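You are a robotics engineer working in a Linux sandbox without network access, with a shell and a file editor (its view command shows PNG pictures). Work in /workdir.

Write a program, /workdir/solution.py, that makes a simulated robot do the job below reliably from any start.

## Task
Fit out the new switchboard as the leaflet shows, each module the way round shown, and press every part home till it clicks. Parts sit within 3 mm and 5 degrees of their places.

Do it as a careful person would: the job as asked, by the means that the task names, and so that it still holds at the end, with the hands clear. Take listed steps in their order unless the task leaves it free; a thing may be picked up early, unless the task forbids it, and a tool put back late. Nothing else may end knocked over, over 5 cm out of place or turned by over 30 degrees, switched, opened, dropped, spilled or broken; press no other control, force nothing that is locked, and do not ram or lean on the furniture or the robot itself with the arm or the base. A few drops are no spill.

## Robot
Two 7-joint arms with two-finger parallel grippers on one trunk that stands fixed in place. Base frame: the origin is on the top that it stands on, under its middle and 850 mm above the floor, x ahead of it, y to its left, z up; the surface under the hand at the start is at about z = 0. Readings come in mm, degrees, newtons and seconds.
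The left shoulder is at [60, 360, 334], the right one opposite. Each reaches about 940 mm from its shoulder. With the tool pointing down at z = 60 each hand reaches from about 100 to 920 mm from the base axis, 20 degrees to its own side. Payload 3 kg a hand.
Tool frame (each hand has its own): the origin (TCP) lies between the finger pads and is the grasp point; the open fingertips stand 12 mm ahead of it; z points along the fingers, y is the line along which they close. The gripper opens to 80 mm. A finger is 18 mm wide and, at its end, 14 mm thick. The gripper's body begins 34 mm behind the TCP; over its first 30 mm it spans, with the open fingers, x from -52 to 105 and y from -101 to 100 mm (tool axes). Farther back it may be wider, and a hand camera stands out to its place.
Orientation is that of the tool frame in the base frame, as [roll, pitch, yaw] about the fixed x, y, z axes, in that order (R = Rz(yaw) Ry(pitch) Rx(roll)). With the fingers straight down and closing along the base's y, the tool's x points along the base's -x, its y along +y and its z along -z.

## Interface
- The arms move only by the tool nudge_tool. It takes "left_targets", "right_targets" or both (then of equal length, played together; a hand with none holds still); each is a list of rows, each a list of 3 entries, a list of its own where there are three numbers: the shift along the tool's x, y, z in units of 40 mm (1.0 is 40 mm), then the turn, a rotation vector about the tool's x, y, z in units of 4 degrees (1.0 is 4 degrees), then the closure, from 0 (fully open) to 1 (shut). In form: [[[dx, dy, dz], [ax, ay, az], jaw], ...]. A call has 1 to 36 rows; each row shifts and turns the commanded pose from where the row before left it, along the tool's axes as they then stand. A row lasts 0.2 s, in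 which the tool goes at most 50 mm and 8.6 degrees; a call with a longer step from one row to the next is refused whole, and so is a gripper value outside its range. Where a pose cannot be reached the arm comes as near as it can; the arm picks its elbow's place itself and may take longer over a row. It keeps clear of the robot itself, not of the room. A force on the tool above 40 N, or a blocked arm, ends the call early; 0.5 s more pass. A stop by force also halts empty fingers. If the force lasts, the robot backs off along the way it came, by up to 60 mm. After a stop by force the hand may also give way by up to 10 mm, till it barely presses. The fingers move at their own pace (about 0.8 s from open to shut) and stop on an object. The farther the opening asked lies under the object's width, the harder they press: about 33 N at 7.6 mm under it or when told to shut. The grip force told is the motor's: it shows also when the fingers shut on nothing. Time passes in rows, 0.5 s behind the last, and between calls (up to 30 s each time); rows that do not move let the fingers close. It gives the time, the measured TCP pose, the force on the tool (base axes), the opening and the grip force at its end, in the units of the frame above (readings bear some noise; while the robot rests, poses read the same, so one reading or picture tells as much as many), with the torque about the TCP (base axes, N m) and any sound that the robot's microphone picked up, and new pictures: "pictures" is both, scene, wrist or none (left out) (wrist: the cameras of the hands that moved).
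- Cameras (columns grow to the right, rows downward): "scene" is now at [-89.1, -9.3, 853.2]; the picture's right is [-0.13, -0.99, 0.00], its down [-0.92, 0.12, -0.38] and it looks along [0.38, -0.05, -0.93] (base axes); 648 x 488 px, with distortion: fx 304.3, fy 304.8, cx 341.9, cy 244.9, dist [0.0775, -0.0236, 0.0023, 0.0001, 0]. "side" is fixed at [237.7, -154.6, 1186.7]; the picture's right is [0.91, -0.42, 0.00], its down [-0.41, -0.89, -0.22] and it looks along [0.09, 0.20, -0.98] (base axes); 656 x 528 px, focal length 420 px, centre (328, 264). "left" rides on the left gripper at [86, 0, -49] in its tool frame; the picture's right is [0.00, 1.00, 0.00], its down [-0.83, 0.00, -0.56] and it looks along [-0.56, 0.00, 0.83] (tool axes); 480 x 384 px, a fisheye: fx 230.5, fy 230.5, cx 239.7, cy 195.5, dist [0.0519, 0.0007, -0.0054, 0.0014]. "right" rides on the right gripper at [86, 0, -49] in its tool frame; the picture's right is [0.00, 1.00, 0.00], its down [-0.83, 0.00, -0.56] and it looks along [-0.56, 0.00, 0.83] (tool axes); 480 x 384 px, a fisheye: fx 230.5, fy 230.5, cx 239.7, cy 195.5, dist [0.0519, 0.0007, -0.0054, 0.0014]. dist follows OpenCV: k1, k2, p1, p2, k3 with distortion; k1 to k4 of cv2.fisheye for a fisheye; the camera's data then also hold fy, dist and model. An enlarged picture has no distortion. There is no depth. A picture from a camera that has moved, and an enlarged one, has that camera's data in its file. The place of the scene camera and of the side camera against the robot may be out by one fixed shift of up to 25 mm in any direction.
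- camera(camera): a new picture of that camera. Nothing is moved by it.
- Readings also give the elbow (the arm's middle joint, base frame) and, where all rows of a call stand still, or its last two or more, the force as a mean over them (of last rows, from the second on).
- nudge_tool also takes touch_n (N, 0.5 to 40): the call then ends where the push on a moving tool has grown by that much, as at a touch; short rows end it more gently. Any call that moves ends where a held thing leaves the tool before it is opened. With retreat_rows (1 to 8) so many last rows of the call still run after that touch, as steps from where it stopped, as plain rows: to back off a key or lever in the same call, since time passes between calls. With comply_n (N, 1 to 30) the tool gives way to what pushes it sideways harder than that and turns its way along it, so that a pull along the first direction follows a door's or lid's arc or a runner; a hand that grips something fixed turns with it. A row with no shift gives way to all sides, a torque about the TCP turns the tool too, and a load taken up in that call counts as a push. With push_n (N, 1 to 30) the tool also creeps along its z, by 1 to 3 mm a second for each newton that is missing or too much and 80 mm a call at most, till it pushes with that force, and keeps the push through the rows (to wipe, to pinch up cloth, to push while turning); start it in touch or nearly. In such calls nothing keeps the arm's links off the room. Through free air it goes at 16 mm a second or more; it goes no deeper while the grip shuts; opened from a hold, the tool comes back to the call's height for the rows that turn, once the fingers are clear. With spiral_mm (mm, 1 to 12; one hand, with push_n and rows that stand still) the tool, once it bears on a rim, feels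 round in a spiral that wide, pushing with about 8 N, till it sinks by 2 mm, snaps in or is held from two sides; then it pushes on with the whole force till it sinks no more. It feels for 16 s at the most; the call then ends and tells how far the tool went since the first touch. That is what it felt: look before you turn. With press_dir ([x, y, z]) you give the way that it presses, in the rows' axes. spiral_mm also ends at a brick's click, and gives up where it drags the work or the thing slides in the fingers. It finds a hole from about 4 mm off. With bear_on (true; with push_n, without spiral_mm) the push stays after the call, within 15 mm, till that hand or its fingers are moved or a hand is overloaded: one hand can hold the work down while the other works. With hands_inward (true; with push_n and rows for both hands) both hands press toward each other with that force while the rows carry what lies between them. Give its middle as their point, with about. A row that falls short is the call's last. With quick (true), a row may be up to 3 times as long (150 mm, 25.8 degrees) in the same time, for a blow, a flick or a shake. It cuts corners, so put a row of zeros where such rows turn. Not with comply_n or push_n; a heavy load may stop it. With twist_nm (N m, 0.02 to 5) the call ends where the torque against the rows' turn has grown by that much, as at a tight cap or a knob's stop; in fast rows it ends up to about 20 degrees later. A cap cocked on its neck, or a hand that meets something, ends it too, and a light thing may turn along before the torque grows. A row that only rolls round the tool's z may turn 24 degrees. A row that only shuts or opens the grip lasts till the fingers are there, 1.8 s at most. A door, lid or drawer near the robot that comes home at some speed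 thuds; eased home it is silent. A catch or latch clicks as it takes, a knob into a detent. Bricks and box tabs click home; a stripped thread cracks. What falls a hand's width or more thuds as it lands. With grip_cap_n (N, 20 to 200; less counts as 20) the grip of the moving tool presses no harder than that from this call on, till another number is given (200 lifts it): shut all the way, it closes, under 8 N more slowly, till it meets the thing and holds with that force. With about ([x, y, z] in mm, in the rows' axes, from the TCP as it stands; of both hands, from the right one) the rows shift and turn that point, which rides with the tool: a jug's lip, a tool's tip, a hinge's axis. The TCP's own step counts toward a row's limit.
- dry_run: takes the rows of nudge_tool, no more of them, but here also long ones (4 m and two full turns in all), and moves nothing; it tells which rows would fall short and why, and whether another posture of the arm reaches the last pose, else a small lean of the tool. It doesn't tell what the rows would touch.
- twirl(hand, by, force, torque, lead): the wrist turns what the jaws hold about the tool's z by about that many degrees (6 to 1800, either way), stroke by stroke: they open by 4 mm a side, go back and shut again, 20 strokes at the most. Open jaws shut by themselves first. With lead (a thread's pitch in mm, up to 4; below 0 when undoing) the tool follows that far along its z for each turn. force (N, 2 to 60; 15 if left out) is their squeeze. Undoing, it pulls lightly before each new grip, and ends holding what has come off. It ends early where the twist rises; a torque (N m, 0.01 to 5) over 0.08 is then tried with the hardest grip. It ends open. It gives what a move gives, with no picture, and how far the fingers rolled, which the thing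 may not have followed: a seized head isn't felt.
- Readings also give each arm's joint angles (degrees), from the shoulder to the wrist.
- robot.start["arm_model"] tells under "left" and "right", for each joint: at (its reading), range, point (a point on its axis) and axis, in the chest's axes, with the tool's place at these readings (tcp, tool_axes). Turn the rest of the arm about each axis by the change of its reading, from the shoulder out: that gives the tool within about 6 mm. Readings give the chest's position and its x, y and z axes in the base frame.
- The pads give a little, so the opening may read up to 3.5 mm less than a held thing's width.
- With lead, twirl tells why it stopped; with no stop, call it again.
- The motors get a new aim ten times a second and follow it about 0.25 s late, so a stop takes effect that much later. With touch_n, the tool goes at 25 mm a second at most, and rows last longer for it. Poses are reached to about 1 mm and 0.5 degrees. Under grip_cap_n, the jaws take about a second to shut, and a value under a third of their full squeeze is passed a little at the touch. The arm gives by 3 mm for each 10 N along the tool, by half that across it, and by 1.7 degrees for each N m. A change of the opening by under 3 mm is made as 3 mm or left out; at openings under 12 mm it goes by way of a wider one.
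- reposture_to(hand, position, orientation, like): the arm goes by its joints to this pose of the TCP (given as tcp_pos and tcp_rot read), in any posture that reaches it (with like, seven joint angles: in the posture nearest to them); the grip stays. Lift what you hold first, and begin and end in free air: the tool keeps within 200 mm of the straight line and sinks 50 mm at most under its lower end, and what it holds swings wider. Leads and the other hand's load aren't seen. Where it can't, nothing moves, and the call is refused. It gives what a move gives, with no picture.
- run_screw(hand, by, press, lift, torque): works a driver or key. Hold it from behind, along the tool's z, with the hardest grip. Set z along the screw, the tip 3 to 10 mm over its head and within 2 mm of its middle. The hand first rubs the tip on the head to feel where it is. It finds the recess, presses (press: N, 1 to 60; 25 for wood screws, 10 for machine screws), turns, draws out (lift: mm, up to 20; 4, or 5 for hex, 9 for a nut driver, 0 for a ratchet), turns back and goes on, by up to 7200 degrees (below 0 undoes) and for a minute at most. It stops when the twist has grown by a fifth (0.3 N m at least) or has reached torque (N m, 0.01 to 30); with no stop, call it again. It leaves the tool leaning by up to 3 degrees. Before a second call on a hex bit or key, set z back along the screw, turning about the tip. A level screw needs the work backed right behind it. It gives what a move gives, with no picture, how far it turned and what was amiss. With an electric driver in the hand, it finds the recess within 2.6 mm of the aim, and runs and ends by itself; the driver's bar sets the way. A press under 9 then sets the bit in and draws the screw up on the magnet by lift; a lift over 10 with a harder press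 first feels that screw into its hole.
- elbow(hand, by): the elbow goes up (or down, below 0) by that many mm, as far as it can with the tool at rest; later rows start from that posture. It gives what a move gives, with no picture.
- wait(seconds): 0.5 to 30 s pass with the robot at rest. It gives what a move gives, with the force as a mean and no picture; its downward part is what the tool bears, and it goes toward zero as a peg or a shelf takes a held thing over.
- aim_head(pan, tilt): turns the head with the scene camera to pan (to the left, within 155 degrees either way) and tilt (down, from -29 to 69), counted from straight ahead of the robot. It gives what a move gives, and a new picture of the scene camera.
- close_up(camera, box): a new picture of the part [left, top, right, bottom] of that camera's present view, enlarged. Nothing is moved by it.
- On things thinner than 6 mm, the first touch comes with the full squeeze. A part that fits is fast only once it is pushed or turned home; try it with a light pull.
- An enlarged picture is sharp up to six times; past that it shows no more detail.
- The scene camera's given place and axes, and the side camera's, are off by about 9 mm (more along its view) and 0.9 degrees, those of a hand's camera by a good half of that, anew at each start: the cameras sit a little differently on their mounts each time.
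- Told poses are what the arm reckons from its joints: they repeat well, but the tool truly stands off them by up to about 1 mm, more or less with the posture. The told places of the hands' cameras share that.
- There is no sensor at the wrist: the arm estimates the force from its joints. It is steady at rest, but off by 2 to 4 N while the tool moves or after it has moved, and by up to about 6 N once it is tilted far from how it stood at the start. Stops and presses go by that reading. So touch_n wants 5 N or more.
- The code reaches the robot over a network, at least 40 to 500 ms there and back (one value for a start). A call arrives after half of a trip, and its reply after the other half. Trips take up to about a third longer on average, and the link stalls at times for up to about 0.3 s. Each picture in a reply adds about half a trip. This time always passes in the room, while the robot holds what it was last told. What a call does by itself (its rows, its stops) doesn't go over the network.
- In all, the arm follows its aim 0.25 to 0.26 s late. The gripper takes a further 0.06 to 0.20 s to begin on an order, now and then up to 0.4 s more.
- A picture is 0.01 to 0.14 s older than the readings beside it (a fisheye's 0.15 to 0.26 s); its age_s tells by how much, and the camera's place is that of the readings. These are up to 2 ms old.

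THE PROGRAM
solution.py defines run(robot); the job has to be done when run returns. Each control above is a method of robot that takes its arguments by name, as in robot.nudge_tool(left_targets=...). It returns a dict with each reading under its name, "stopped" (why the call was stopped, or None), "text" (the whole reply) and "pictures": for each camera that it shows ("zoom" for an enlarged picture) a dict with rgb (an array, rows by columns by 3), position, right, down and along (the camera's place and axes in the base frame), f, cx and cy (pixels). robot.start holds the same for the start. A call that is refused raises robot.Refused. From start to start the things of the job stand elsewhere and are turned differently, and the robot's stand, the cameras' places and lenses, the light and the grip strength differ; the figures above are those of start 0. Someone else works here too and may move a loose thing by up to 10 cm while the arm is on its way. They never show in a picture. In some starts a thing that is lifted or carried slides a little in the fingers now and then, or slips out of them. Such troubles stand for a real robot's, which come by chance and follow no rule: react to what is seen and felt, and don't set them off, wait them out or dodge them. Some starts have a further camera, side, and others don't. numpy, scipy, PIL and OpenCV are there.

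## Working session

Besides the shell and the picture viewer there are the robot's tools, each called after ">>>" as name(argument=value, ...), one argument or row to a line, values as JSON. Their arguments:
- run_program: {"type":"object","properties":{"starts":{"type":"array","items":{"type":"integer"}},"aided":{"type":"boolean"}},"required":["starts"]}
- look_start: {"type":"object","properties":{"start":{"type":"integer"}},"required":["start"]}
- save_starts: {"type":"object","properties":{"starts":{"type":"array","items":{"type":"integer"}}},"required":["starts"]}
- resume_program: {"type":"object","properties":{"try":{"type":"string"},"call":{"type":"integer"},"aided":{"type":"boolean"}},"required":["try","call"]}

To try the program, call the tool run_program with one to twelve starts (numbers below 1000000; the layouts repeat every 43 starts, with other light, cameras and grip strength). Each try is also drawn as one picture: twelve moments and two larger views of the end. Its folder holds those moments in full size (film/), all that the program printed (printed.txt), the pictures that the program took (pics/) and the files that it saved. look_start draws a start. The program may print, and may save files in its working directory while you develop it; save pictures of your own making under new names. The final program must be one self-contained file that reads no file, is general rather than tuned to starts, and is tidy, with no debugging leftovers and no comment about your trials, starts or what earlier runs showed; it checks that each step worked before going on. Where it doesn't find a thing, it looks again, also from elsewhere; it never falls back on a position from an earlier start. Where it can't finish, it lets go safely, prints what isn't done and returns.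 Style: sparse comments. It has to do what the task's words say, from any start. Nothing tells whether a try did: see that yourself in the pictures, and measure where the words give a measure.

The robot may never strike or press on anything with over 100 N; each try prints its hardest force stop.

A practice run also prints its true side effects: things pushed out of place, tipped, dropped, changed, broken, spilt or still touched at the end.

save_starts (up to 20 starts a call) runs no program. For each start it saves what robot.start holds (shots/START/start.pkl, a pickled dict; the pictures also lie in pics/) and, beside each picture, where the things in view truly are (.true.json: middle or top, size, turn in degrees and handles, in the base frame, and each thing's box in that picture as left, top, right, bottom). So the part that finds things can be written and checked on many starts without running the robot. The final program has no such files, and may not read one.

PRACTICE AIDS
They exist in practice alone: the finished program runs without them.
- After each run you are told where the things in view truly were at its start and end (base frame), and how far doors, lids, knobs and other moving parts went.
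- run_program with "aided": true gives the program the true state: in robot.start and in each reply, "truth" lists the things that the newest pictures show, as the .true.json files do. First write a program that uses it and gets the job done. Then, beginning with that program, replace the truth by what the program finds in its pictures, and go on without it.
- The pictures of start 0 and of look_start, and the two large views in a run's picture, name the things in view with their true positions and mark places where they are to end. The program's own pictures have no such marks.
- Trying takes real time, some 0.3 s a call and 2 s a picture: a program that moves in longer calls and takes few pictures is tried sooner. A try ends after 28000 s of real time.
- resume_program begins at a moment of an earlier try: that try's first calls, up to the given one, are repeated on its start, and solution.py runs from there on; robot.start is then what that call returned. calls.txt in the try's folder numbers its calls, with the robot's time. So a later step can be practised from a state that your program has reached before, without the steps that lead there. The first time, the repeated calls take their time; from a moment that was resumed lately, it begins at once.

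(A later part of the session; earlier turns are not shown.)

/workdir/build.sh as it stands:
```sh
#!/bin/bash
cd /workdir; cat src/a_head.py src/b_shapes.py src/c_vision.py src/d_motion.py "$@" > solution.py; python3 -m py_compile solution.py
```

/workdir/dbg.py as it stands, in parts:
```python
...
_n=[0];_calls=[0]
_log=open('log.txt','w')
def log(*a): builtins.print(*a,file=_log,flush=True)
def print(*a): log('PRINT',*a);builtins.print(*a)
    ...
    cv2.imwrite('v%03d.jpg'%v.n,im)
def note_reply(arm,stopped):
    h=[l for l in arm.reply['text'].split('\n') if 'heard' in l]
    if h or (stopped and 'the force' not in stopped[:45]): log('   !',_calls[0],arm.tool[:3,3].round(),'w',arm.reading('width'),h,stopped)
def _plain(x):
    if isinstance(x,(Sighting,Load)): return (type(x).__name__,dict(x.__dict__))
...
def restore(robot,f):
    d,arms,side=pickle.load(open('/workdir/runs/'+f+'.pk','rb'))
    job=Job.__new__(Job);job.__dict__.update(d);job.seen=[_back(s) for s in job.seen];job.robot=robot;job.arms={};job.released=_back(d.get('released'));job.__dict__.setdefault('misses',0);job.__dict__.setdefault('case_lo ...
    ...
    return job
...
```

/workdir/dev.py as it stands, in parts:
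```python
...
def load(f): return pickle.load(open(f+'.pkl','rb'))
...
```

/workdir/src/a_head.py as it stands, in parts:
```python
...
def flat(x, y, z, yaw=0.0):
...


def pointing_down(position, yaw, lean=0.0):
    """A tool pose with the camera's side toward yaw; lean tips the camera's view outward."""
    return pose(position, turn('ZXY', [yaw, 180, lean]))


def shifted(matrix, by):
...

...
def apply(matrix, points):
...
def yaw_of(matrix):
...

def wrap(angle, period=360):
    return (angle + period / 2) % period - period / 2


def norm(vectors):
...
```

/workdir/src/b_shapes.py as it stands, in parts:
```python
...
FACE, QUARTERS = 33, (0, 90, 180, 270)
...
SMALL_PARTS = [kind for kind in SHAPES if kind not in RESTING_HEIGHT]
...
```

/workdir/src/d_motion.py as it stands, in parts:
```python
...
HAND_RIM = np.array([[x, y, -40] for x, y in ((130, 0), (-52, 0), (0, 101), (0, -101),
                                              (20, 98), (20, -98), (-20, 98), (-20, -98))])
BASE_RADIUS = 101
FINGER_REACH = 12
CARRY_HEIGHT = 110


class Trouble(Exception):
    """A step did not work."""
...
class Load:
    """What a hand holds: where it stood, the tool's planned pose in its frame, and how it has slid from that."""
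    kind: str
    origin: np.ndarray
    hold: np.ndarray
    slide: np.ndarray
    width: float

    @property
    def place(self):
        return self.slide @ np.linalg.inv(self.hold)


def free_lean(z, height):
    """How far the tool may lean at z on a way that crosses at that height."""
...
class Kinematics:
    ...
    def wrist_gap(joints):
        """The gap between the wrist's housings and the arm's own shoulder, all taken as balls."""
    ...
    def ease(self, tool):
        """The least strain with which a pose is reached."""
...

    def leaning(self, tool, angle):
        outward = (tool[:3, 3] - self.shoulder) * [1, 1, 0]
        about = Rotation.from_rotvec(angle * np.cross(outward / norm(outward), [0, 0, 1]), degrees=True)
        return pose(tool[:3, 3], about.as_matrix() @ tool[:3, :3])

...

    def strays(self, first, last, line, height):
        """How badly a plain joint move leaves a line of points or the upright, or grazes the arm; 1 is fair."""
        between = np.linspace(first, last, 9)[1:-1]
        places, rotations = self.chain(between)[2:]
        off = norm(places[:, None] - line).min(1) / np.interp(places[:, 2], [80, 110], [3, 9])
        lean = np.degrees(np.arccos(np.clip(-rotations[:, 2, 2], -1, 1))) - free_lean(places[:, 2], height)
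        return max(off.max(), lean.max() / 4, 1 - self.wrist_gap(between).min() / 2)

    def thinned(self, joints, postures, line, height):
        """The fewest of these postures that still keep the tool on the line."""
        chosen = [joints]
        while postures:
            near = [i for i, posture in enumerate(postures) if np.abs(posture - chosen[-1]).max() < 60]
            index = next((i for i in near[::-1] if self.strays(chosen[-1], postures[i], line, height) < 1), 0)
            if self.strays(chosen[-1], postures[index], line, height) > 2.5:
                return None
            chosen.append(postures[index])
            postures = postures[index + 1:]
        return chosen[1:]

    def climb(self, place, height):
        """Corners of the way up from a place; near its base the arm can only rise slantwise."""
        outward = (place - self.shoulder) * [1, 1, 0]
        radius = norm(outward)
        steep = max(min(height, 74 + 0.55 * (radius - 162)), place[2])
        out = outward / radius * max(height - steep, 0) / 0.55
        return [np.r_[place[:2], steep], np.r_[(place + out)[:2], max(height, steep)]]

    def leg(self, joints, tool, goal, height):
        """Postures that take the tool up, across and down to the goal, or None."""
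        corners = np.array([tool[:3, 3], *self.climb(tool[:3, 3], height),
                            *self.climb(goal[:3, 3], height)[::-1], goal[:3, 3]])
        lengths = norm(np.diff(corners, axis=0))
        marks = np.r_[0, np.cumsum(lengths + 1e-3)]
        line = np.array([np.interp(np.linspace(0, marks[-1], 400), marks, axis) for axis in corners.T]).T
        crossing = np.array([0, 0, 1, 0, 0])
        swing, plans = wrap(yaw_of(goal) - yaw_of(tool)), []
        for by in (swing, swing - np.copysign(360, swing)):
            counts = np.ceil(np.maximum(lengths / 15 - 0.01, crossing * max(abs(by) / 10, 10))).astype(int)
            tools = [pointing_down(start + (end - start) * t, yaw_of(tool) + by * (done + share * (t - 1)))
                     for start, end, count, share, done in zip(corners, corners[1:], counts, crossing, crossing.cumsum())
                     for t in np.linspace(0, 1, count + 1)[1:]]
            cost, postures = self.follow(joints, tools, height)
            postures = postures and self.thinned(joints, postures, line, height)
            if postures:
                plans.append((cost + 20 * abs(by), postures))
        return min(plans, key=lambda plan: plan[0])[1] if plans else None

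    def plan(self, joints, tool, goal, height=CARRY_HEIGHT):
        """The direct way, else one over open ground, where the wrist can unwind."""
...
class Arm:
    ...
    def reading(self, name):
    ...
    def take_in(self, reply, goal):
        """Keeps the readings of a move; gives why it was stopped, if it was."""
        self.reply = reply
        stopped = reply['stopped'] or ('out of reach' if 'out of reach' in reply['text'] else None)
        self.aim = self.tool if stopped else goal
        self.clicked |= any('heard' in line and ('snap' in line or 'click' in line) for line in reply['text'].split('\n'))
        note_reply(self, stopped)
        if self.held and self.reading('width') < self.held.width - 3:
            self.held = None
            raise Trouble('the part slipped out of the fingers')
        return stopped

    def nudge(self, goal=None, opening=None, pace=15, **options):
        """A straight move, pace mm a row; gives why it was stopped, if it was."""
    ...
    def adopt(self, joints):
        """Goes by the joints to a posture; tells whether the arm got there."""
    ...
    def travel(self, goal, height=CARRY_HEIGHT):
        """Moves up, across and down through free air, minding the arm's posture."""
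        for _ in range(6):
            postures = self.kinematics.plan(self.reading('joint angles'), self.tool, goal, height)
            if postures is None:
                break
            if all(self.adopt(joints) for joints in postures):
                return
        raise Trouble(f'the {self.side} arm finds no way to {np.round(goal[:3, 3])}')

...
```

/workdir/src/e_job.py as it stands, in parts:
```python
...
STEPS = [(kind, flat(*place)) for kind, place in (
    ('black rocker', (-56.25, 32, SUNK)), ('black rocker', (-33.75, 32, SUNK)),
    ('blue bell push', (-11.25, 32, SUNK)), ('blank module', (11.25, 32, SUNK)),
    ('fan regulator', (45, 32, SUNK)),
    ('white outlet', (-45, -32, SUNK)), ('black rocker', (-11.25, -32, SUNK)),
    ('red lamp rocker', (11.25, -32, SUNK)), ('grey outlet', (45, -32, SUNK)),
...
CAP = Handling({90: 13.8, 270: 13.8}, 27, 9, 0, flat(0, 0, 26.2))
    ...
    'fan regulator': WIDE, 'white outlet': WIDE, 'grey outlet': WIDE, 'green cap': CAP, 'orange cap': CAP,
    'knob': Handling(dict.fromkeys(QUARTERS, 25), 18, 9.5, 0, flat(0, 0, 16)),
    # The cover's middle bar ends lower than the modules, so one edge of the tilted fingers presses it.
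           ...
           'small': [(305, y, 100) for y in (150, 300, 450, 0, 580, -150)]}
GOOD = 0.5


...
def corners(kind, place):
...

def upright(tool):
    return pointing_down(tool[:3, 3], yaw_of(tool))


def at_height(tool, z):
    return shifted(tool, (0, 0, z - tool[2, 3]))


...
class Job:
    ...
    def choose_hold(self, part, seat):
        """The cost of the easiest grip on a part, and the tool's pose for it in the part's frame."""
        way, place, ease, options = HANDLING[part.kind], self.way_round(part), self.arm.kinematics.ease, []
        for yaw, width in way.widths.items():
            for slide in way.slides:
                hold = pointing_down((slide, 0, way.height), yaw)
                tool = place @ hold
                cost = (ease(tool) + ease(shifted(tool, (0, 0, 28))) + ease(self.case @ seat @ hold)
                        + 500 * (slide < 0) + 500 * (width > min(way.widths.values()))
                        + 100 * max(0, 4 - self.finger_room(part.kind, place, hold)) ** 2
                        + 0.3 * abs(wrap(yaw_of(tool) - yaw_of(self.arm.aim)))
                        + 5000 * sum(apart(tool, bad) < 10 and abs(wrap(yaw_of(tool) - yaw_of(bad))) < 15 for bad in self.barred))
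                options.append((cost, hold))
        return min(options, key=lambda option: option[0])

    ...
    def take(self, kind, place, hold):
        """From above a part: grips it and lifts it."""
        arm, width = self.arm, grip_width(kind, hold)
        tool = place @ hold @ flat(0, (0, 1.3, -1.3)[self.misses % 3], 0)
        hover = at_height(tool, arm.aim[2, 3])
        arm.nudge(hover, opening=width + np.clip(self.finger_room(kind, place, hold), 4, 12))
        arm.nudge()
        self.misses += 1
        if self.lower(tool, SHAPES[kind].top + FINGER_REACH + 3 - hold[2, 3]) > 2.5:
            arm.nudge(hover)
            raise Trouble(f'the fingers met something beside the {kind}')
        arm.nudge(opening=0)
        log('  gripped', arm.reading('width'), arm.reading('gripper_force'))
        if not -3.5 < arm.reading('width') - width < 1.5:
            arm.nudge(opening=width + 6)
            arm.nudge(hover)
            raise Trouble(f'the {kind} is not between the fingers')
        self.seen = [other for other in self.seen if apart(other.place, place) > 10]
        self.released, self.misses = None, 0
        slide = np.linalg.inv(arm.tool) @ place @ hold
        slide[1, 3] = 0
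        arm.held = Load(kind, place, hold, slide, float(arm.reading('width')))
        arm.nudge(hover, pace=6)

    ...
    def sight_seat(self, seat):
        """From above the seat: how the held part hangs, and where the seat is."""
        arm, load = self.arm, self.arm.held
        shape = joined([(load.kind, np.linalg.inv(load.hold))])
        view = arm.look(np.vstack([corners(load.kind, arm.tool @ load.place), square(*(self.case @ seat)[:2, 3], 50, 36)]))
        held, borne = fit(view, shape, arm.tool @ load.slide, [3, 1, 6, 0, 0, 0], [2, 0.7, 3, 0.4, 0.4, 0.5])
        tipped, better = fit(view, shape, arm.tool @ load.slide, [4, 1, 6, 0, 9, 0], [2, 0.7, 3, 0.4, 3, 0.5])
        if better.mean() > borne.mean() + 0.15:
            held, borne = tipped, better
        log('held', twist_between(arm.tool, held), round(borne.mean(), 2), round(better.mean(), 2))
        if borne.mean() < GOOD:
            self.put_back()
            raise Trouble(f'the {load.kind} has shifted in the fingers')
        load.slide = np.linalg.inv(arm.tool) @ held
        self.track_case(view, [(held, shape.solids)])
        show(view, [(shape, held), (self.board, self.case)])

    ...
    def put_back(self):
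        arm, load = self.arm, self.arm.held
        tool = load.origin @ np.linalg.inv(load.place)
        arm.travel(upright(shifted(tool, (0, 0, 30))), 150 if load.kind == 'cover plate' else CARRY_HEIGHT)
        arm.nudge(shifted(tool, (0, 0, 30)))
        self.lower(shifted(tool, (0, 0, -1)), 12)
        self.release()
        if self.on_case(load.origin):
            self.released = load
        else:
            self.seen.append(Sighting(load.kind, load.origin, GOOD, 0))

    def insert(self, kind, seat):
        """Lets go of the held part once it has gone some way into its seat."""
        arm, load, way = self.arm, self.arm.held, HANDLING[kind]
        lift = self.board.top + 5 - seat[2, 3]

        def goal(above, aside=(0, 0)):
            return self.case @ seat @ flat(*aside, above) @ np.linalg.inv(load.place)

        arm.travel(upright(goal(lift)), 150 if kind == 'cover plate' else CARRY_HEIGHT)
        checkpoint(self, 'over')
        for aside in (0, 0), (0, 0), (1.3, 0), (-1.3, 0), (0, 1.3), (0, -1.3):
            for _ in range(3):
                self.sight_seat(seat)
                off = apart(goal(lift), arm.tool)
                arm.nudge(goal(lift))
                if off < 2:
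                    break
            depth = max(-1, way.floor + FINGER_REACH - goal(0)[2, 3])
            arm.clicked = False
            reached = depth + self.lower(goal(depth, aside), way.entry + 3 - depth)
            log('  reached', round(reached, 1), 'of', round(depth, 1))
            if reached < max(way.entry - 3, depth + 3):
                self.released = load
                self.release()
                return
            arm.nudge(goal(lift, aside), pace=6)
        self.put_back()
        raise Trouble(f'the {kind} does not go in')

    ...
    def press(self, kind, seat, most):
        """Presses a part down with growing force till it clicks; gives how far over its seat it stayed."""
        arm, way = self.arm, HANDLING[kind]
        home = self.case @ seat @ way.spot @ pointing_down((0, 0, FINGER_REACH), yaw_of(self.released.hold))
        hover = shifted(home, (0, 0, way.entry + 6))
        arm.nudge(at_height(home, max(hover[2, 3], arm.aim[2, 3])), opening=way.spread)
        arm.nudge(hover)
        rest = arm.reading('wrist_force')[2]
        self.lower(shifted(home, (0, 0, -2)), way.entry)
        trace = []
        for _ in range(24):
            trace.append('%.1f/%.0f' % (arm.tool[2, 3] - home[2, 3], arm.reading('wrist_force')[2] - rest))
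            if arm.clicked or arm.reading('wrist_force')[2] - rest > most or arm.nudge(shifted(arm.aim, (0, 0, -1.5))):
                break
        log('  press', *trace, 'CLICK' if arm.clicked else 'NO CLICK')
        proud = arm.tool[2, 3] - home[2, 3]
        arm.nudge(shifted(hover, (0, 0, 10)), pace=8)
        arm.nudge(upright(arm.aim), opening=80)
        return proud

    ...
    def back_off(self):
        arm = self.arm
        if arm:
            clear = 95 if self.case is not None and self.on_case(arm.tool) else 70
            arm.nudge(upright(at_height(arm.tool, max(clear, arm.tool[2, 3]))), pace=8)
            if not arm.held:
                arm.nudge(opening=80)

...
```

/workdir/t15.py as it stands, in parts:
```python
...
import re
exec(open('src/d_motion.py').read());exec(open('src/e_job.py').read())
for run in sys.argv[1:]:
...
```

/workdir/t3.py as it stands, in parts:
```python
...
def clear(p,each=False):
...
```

View /workdir/v/a.png

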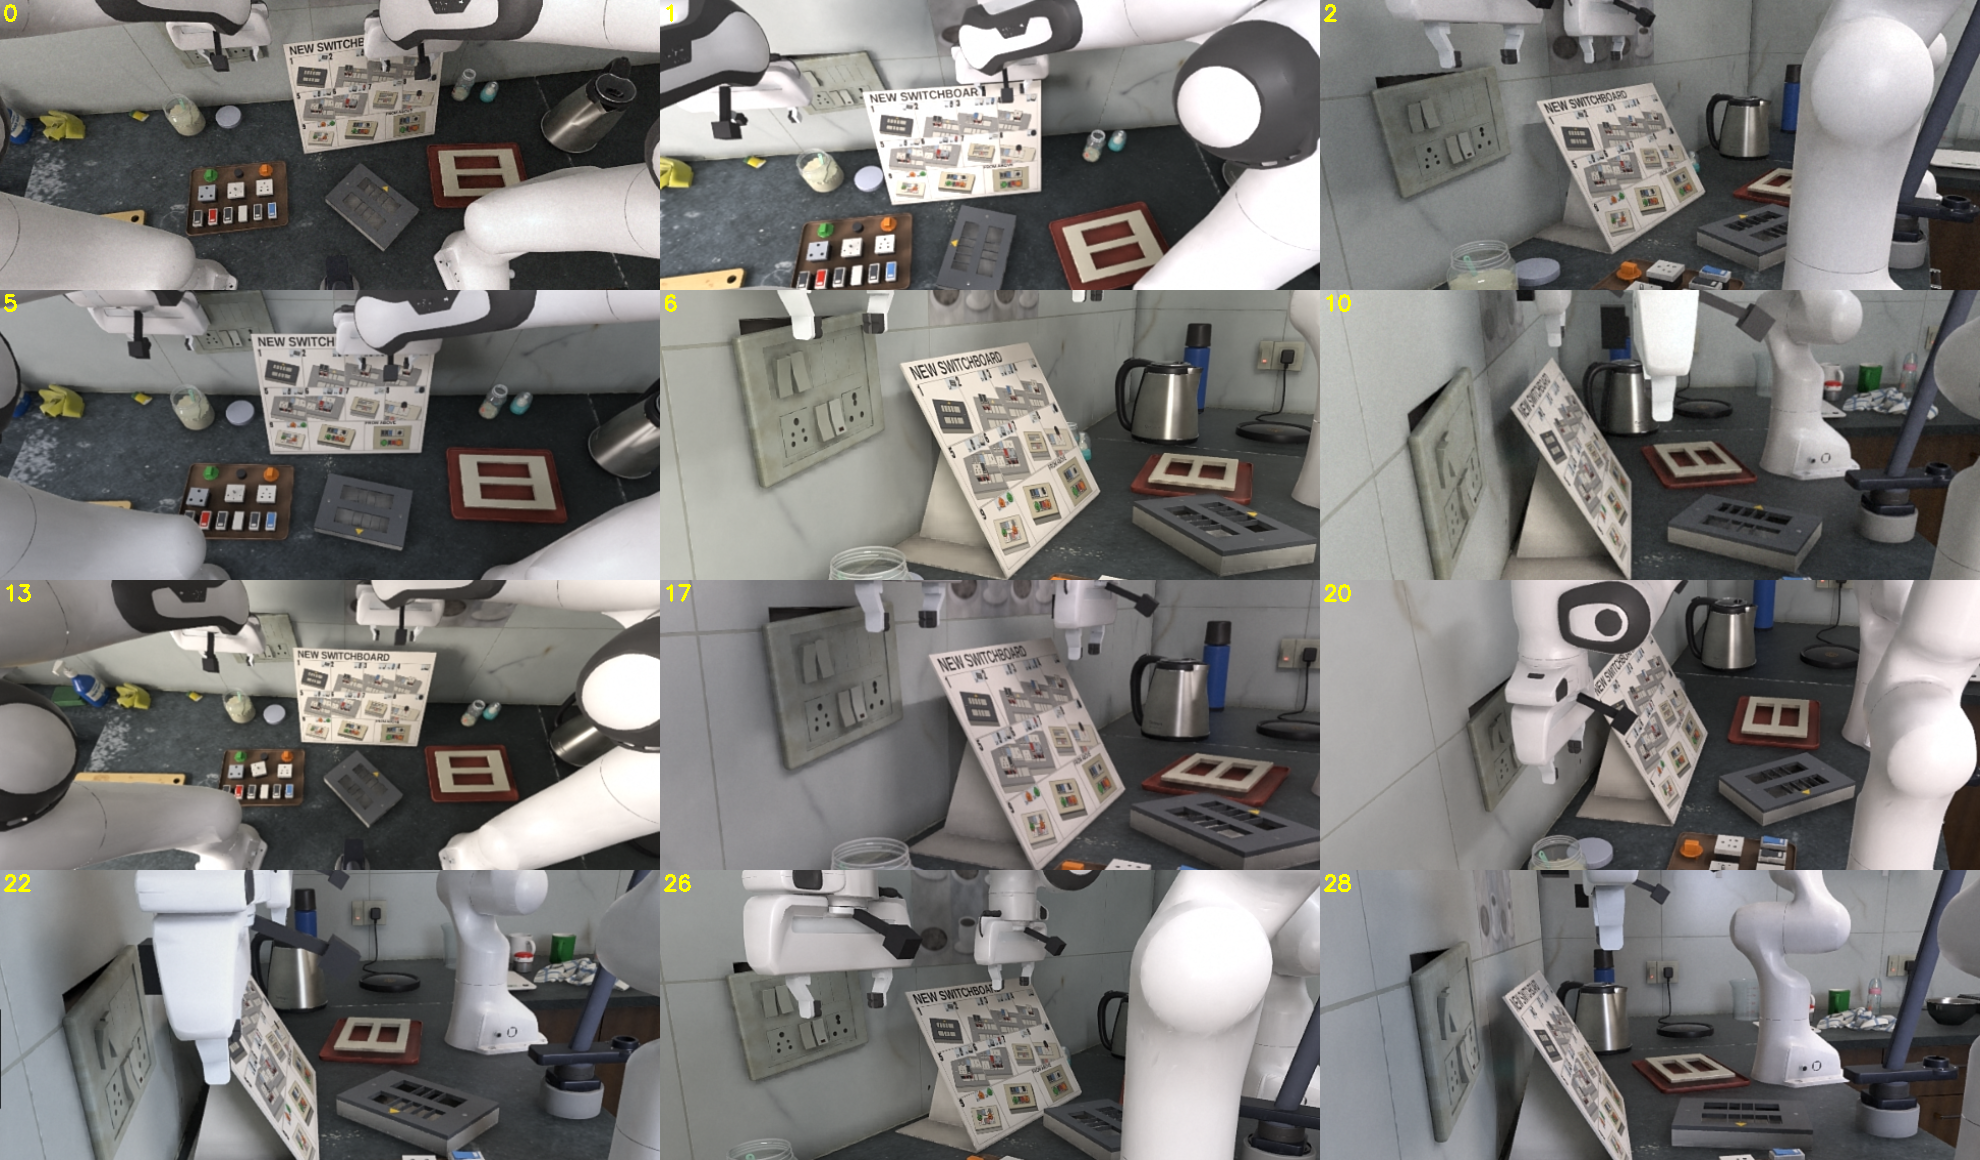

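```bash
cd /workdir && python3 - <<'E'
def sub(f,pairs):
    s=open(f).read()
    for a,b in pairs:
        assert s.count(a)==1,(f,a,s.count(a))
        s=s.replace(a,b)
    open(f,'w').write(s)
sub('src/a_head.py',[('''def wrap(''','''def lean_of(tool):
    return np.degrees(np.arcsin(tool[2, 0]))


def wrap('''),("lean tips the camera's view outward.","lean raises that side.")])
sub('src/d_motion.py',[
('''    def leaning(self, tool, angle):
        outward = (tool[:3, 3] - self.shoulder) * [1, 1, 0]
        about = Rotation.from_rotvec(angle * np.cross(outward / norm(outward), [0, 0, 1]), degrees=True)
''','''    def outward(self, place):
        way = (place - self.shoulder) * [1, 1, 0]
        return way / norm(way)

    def leaning(self, tool, angle):
        about = Rotation.from_rotvec(angle * np.cross(self.outward(tool[:3, 3]), [0, 0, 1]), degrees=True)
'''),
('def strays(self, first, last, line, height):','def strays(self, first, last, line, height, tilt):'),
("- free_lean(places[:, 2], height)\n","- tilt - free_lean(places[:, 2], height)\n"),
('def thinned(self, joints, postures, line, height):','def thinned(self, joints, postures, *route):'),
('postures[i], line, height) < 1)','postures[i], *route) < 1)'),
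('postures[index], line, height) > 2.5','postures[index], *route) > 2.5'),
('''        outward = (place - self.shoulder) * [1, 1, 0]
        radius = norm(outward)
        steep = max(min(height, 74 + 0.55 * (radius - 162)), place[2])
        out = outward / radius * max(height - steep, 0) / 0.55
''','''        steep = max(min(height, 74 + 0.55 * (norm((place - self.shoulder)[:2]) - 162)), place[2])
        out = self.outward(place) * max(height - steep, 0) / 0.55
'''),
('''        swing, plans = wrap(yaw_of(goal) - yaw_of(tool)), []
''','''        swing, leans, plans = wrap(yaw_of(goal) - yaw_of(tool)), np.array([lean_of(tool), lean_of(goal)]), []
'''),
('''            tools = [pointing_down(start + (end - start) * t, yaw_of(tool) + by * (done + share * (t - 1)))
                     for start, end, count, share, done in zip(corners, corners[1:], counts, crossing, crossing.cumsum())
                     for t in np.linspace(0, 1, count + 1)[1:]]
''','''            stations = [(start + (end - start) * t, done + share * (t - 1))
                        for start, end, count, share, done in zip(corners, corners[1:], counts, crossing, crossing.cumsum())
                        for t in np.linspace(0, 1, count + 1)[1:]]
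            tools = [pointing_down(place, yaw_of(tool) + by * t, leans @ (1 - t, t)) for place, t in stations]
'''),
('self.thinned(joints, postures, line, height)','self.thinned(joints, postures, line, height, np.abs(leans).max())'),
('''        note_reply(self, stopped)
''','''        note_reply(self, stopped)
        if stopped and 'blocked' in stopped:
            self.kinematics.refused.append(self.reading('joint angles'))
'''),
('''        for _ in range(6):
            postures = self.kinematics.plan(self.reading('joint angles'), self.tool, goal, height)
            if postures is None:
                break
            if all(self.adopt(joints) for joints in postures):
                return
''','''        kinematics, escapes = self.kinematics, 0
        for attempt in range(10):
            postures = kinematics.plan(self.reading('joint angles'), self.tool, goal, height)
            if postures and all(self.adopt(joints) for joints in postures):
                return
            cramped = norm((self.tool[:3, 3] - kinematics.shoulder)[:2]) < 235
            if cramped and escapes < 4 and (not postures or attempt % 3 == 2):
                log('ESCAPE')
                away = 18 * kinematics.outward(self.tool[:3, 3]) + (0, 0, 12)
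                self.nudge(shifted(kinematics.leaning(self.tool, 3), away), pace=6)
                kinematics.refused.clear()
                escapes += 1
            elif not postures:
                break
'''),
])
sub('src/e_job.py',[
("dict.fromkeys(QUARTERS, 25), 18,","dict.fromkeys(QUARTERS, 25), 21,"),
('''def upright(tool):
    return pointing_down(tool[:3, 3], yaw_of(tool))
''','''def upright(tool):
    return pointing_down(tool[:3, 3], yaw_of(tool))


def unrolled(tool):
    return pointing_down(tool[:3, 3], yaw_of(tool), lean_of(tool))
'''),
('''            for slide in way.slides:
                hold = pointing_down((slide, 0, way.height), yaw)
                tool = place @ hold
                cost = (ease(tool) + ease(shifted(tool, (0, 0, 28))) + ease(self.case @ seat @ hold)
                        + 500 * (slide < 0) + 500 * (width > min(way.widths.values()))
''','''            for slide in way.slides:
                hold = pointing_down((slide, 0, way.height), yaw)
                if part.kind in SMALL_PARTS and self.arm.kinematics.is_cramped(place @ hold):
                    hold = pointing_down((slide, 0, way.height), yaw, -9)
                tool = place @ hold
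                x, _, z = apply(tool, HAND_RIM).T
                cost = (ease(tool) + ease(shifted(tool, (0, 0, 28))) + ease(self.case @ seat @ hold)
                        + 500 * (slide < 0) + 500 * (width > min(way.widths.values()))
                        + 10 * max(0, (x - 0.7 * z).max() - BACK_OF_COUNTER)
'''),
("GOOD = 0.5\n","BACK_OF_COUNTER = 430\nGOOD = 0.5\n"),
('''        slide = np.linalg.inv(arm.tool) @ place @ hold
        slide[1, 3] = 0
        arm.held = Load(kind, place, hold, slide, float(arm.reading('width')))
''','''        slide = np.linalg.inv(arm.tool) @ place @ upright(hold)
        slide[1, 3] = 0
        arm.held = Load(kind, place, upright(hold), slide, float(arm.reading('width')))
'''),
("arm.travel(upright(shifted(tool, (0, 0, 30))),","arm.travel(unrolled(shifted(tool, (0, 0, 30))),"),
("arm.travel(upright(goal(lift)),","arm.travel(unrolled(goal(lift)),"),
("depth = max(-1, way.floor + FINGER_REACH - goal(0)[2, 3])","depth = max(-1, way.floor - apply(goal(0), FINGERTIPS)[:, 2].min())"),
("arm.nudge(upright(at_height(arm.tool, max(clear, arm.tool[2, 3]))), pace=8)","arm.nudge(unrolled(at_height(arm.tool, max(clear, arm.tool[2, 3]))), pace=8)"),
])
sub('src/d_motion.py',[
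("FINGER_REACH = 12\n","FINGER_REACH = 12\nFINGERTIPS = np.array([(9, 0, FINGER_REACH), (-9, 0, FINGER_REACH)])\n"),
('''    def leaning(self''','''    def is_cramped(self, tool):
        """Close to the arm's base with the camera outward, where a lean frees the wrist."""
        return norm((tool[:3, 3] - self.shoulder)[:2]) < 205 and tool[:3, 0] @ self.outward(tool[:3, 3]) > 0.5

    def leaning(self'''),
])
sub('dbg.py',[("def note_reply(arm,stopped):\n","""def note_reply(arm,stopped):
    q=arm.reading('joint angles')
    if q[3]>150 and arm.tool[2,3]<90: builtins.print(_calls[0],arm.tool[:3,3].round(),round(lean_of(arm.tool)),q.round(),'gap',arm.kinematics.wrist_gap(q[None]).round(),stopped and stopped[:60],file=_jl,flush=True)
"""),("_log=open('log.txt','w')","_log=open('log.txt','w');_jl=open('joints.txt','w')")])
E
cat > e7.py <<'E'

def run(robot):
    job=restore(robot,'021_start0/state77');del STEPS[4:];job.run()
E
./build.sh src/e_job.py e7.py dbg.py
```

```text
(no output)
```

>>> resume_program(
  try="021_start0",
  call=76,
)

```text
start 0: the program ran to its end; ended at 344 s after 148 calls; force stops 0; side effects: none; picture: runs/022_start0/film.png
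truly, at the start (base frame, mm): switchboard case middle [229.0, -115.0, 18.0], turned -139.0 degrees; black rocker middle [239.0, 285.0, 23.0], turned -90.0 degrees; black rocker middle [239.0, 365.0, 23.0], turned -90.0 degrees; blue bell push middle [239.0, 165.0, 23.0], turned -90.0 degrees; blank module middle [239.0, 245.0, 21.0], turned -90.0 degrees; fan regulator middle [313.0, 265.0, 25.0], turned -90.0 degrees; white outlet module middle [313.0, 185.0, 21.0], turned -90.0 degrees; black rocker middle [239.0, 205.0, 23.0], turned -90.0 degrees; red lamp rocker middle [239.0, 325.0, 23.0], turned -90.0 degrees; grey outlet module middle [313.0, 345.0, 21.0], turned -90.0 degrees; black fan knob middle [379.0, 265.0, 12.0], turned -90.0 degrees; green safety cap middle [379.0, 345.0, 17.0], turned -90.0 degrees; cover plate middle [298.0, -448.0, 20.0], turned -95.0 degrees; orange safety cap middle [379.0, 185.0, 17.0], turned -90.0 degrees; right socket switch middle [638.0, 244.0, 211.0], turned to -7.0 degrees (shut -7.0, open 7.0); sink light switch middle [638.0, 300.0, 268.0], turned to -7.0 degrees (shut -7.0, open 7.0)
truly, at the end (base frame, mm): switchboard case middle [229.0, -117.0, 18.0], turned -139.0 degrees; black rocker middle [239.0, 285.0, 23.0], turned -90.0 degrees; black rocker middle [276.0, -119.0, 32.0], turned -139.0 degrees; blue bell push middle [259.0, -134.0, 31.0], turned -139.0 degrees; blank module middle [242.0, -149.0, 29.0], turned -139.0 degrees; fan regulator middle [313.0, 265.0, 25.0], turned -90.0 degrees; white outlet module middle [313.0, 185.0, 21.0], turned -90.0 degrees; black rocker middle [293.0, -105.0, 31.0], turned -139.0 degrees; red lamp rocker middle [239.0, 325.0, 23.0], turned -90.0 degrees; grey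 outlet module middle [313.0, 345.0, 21.0], turned -90.0 degrees; black fan knob middle [379.0, 265.0, 12.0], turned -90.0 degrees; green safety cap middle [379.0, 345.0, 17.0], turned -90.0 degrees; cover plate middle [298.0, -448.0, 20.0], turned -95.0 degrees; orange safety cap middle [379.0, 185.0, 17.0], turned -90.0 degrees; kettle lid middle [416.0, -766.0, 185.0], turned to -0.0 degrees (shut 0.0, open 80.0); ceiling light switch middle [638.0, 324.0, 265.0], turned to 7.0 degrees (shut -7.0, open 7.0)
truly, parts that move: right socket switch turns from -7 (shut) to 7 (open) degrees: -7 at the start, -7 to -7 on the way, -7 at the end; sink light switch turns from -7 (shut) to 7 (open) degrees: -7 at the start, -7 to -7 on the way, -7 at the end; left socket switch turns from -7 (shut) to 7 (open) degrees: -7 at the start, -7 to -7 on the way, -7 at the end; kettle lid turns from 0 (shut) to 80 (open) degrees: -0 at the start, -0 to -0 on the way, -0 at the end; ceiling light switch turns from -7 (shut) to 7 (open) degrees: 7 at the start, 7 to 7 on the way, 7 at the end
Every part has clicked home.
```

```bash
cd /workdir && cut -c1-200 runs/022_start0/log.txt; cat runs/022_start0/joints.txt
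```

```text
===== black rocker t 124.1 call 77
[v001] close black rocker [239.39 365.02   4.  ] -89.4 sup 0.84 ev 41 cost 178 hold 90
  lower end [ 0.11 -0.62 -0.1 ] [ 1.4 -0.6 -0.2]
  gripped 21.1 33.1
  -- over t 166.2 call 103
[v002] held [-0.58  0.19  0.01  0.09  9.11 -0.25] 0.77 0.77
case [-0.2   0.09 -0.18] 0.73
  lower end [ 0.45 -0.27  1.23] [-0.2  0.1  3.8]
  reached 15.6 of 14.4
  -- placed t 173.7 call 109
[v003] inspect [ 0.02  0.74 15.68  0.09 -0.09  0.47] 0.84
  lower end [ 0.9  -0.76  9.8 ] [ 1.3  0.1 -0.1]
   ! 123 [ 268. -115.   62.] w 0.0 ['heard: snap'] None
  press 7.8/1 7.8/3 7.8/6 7.8/11 7.7/14 6.5/17 6.4/20 6.4/22 3.1/18 1.4/17 CLICK
[v004] inspect [ 0.28  2.18  2.57 -1.49  0.06 -0.01] 0.86
===== blue bell push t 191.7 call 126
[v005] close blue bell push [239.03 164.9    4.  ] -89.3 sup 0.86 ev 42 cost 108 hold 90
  lower end [ 0.27 -0.1  -0.  ] [1.5 0.5 0.9]
  gripped 21.1 33.3
  -- over t 230.5 call 148
[v006] held [ 0.05  0.23  0.14  0.21 -0.12 -0.24] 0.8 0.8
case [ 0.5   0.97 -0.09] 0.64
  lower end [-0.09 -0.52  1.38] [1.8 0.5 5.1]
  reached 14.3 of 12.9
  -- placed t 239.0 call 154
[v007] inspect [ 0.12  0.43 14.57 -0.38  0.12  0.26] 0.88
  lower end [ 0.28 -0.62  9.9 ] [ 1.5 -0.8  0.3]
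   ! 168 [ 252. -131.   61.] w 0.0 ['heard: snap'] None
  press 7.9/1 7.8/4 7.6/9 7.5/12 7.5/15 5.9/16 3.4/14 2.4/15 2.4/18 1.1/19 CLICK
[v008] inspect [ 0.26  0.36  0.09 -0.39  0.05  0.22] 0.89
===== blank module t 257.4 call 171
[v009] [v010] close blank module [239.2  244.84   4.  ] 90.6 sup 0.86 ev 21 cost 117 hold 90
  lower end [ 0.1  -0.34  0.1 ] [ 2.3 -0.5  0.6]
  gripped 21.1 32.5
  -- over t 308.3 call 198
[v011] held [-1.34  0.1   4.95  0.01 -4.38 -0.12] 0.76 0.76
case [ 0.16 -0.12 -0.25] 0.61
  lower end [-0.17  0.01  4.95] [1.8 0.  0.8]
  reached 13.6 of 8.6
  -- placed t 316.7 call 204
[v012] inspect [ 0.11 -0.35 18.98  0.23 -0.49 -0.82] 0.56
  lower end [ 0.84 -0.91 10.  ] [ 1.5 -0.7  0.3]
   ! 217 [ 240. -152.   58.] w 0.0 ['heard: snap'] None
  press 8.0/-0 7.5/2 7.5/5 7.2/8 7.2/12 7.2/15 5.6/15 2.9/11 0.9/9 CLICK
[v013] inspect [ 0.26  0.27 -0.09  0.11  0.13  0.45] 0.96
PRINT Every part has clicked home.
END calls 225
85 [240. 364.  84.] -9 [  40.   13.  -49.  159. -157.  -23.  -30.] gap [63.] None
86 [241. 364.  69.] -9 [  35.   16.  -44.  159. -152.  -21.  -36.] gap [76.] None
88 [239. 365.  70.] -9 [  34.   16.  -44.  159. -152.  -21.  -36.] gap [75.] None
89 [239. 365.  70.] -9 [  34.   16.  -44.  159. -152.  -21.  -36.] gap [75.] None
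90 [239. 365.  55.] -9 [  28.   18.  -39.  159. -147.  -18.  -42.] gap [77.] None
91 [240. 364.  41.] -9 [  22.   20.  -34.  159. -143.  -16.  -47.] gap [80.] None
92 [240. 364.  41.] -9 [  22.   20.  -34.  159. -143.  -16.  -47.] gap [80.] None
93 [239. 365.  69.] -9 [  34.   16.  -44.  159. -152.  -21.  -37.] gap [74.] None
94 [239. 365.  84.] -9 [  44.   14.  -53.  160. -154.  -23.  -34.] gap [58.] None
133 [239. 165.  70.] 0 [  73.   16.  -34.  150. -150.  -18.   12.] gap [134.] None
135 [240. 165.  70.] 0 [  73.   16.  -34.  150. -150.  -18.   12.] gap [133.] None
136 [240. 165.  70.] 0 [  73.   16.  -34.  150. -150.  -18.   12.] gap [133.] None
137 [239. 165.  55.] 0 [  68.   18.  -30.  151. -146.  -16.    8.] gap [134.] None
138 [239. 165.  41.] 0 [  62.   20.  -24.  151. -143.  -14.    4.] gap [137.] None
139 [239. 165.  41.] 0 [  62.   20.  -24.  151. -143.  -14.    4.] gap [137.] None
140 [239. 165.  70.] 0 [  74.   16.  -35.  151. -150.  -18.   12.] gap [131.] None
180 [314. 359.  70.] 0 [  25.   15.  -33.  152. -153.  -17.  -33.] gap [126.] None
184 [238. 245.  70.] 0 [  69.   11.  -48.  161. -145.  -14.  -12.] gap [56.] None
186 [239. 245.  70.] 0 [  69.   11.  -48.  161. -145.  -14.  -12.] gap [57.] None
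187 [239. 245.  70.] 0 [  69.   11.  -48.  161. -145.  -14.  -12.] gap [57.] None
188 [239. 245.  52.] 0 [  53.   13.  -34.  162. -135.  -10.  -25.] gap [55.] None
189 [239. 244.  41.] 0 [  40.   14.  -23.  162. -132.   -7.  -30.] gap [67.] None
190 [239. 244.  41.] 0 [  40.   14.  -23.  162. -132.   -7.  -30.] gap [67.] None
191 [239. 245.  70.] 0 [  70.   11.  -49.  161. -144.  -14.  -14.] gap [53.] None
```

```bash
cd /workdir && cat > sub.py <<'E'
def sub(f,pairs):
    s=open(f).read()
    for a,b in pairs:
        assert s.count(a)==1,(f,a,s.count(a))
        s=s.replace(a,b)
    open(f,'w').write(s)
E
python3 - <<'E'
from sub import sub
sub('src/e_job.py',[
('''            if arm.clicked or arm.reading('wrist_force')[2] - rest > most or arm.nudge(shifted(arm.aim, (0, 0, -1.5))):
                break
''','''            clicked, force = arm.clicked, arm.reading('wrist_force')[2] - rest
            if force > (22 if clicked else most) or arm.nudge(shifted(arm.aim, (0, 0, -1.5))) or clicked:
                break
'''),
('''        self.put_back()
        raise Trouble(f'the {kind} does not go in')
''','''        if way is CAP and not load.reversed:
            load.hold, load.origin, load.reversed = flat(0, 0, 0, 180) @ load.hold, load.origin @ flat(0, 0, 0, 180), True
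        else:
            self.put_back()
        raise Trouble(f'the {kind} does not go in')
'''),
])
sub('src/d_motion.py',[("    width: float\n\n    @property","    width: float\n    reversed: bool = False\n\n    @property")])
E
./build.sh src/e_job.py dbg.py
```

```text
(no output)
```

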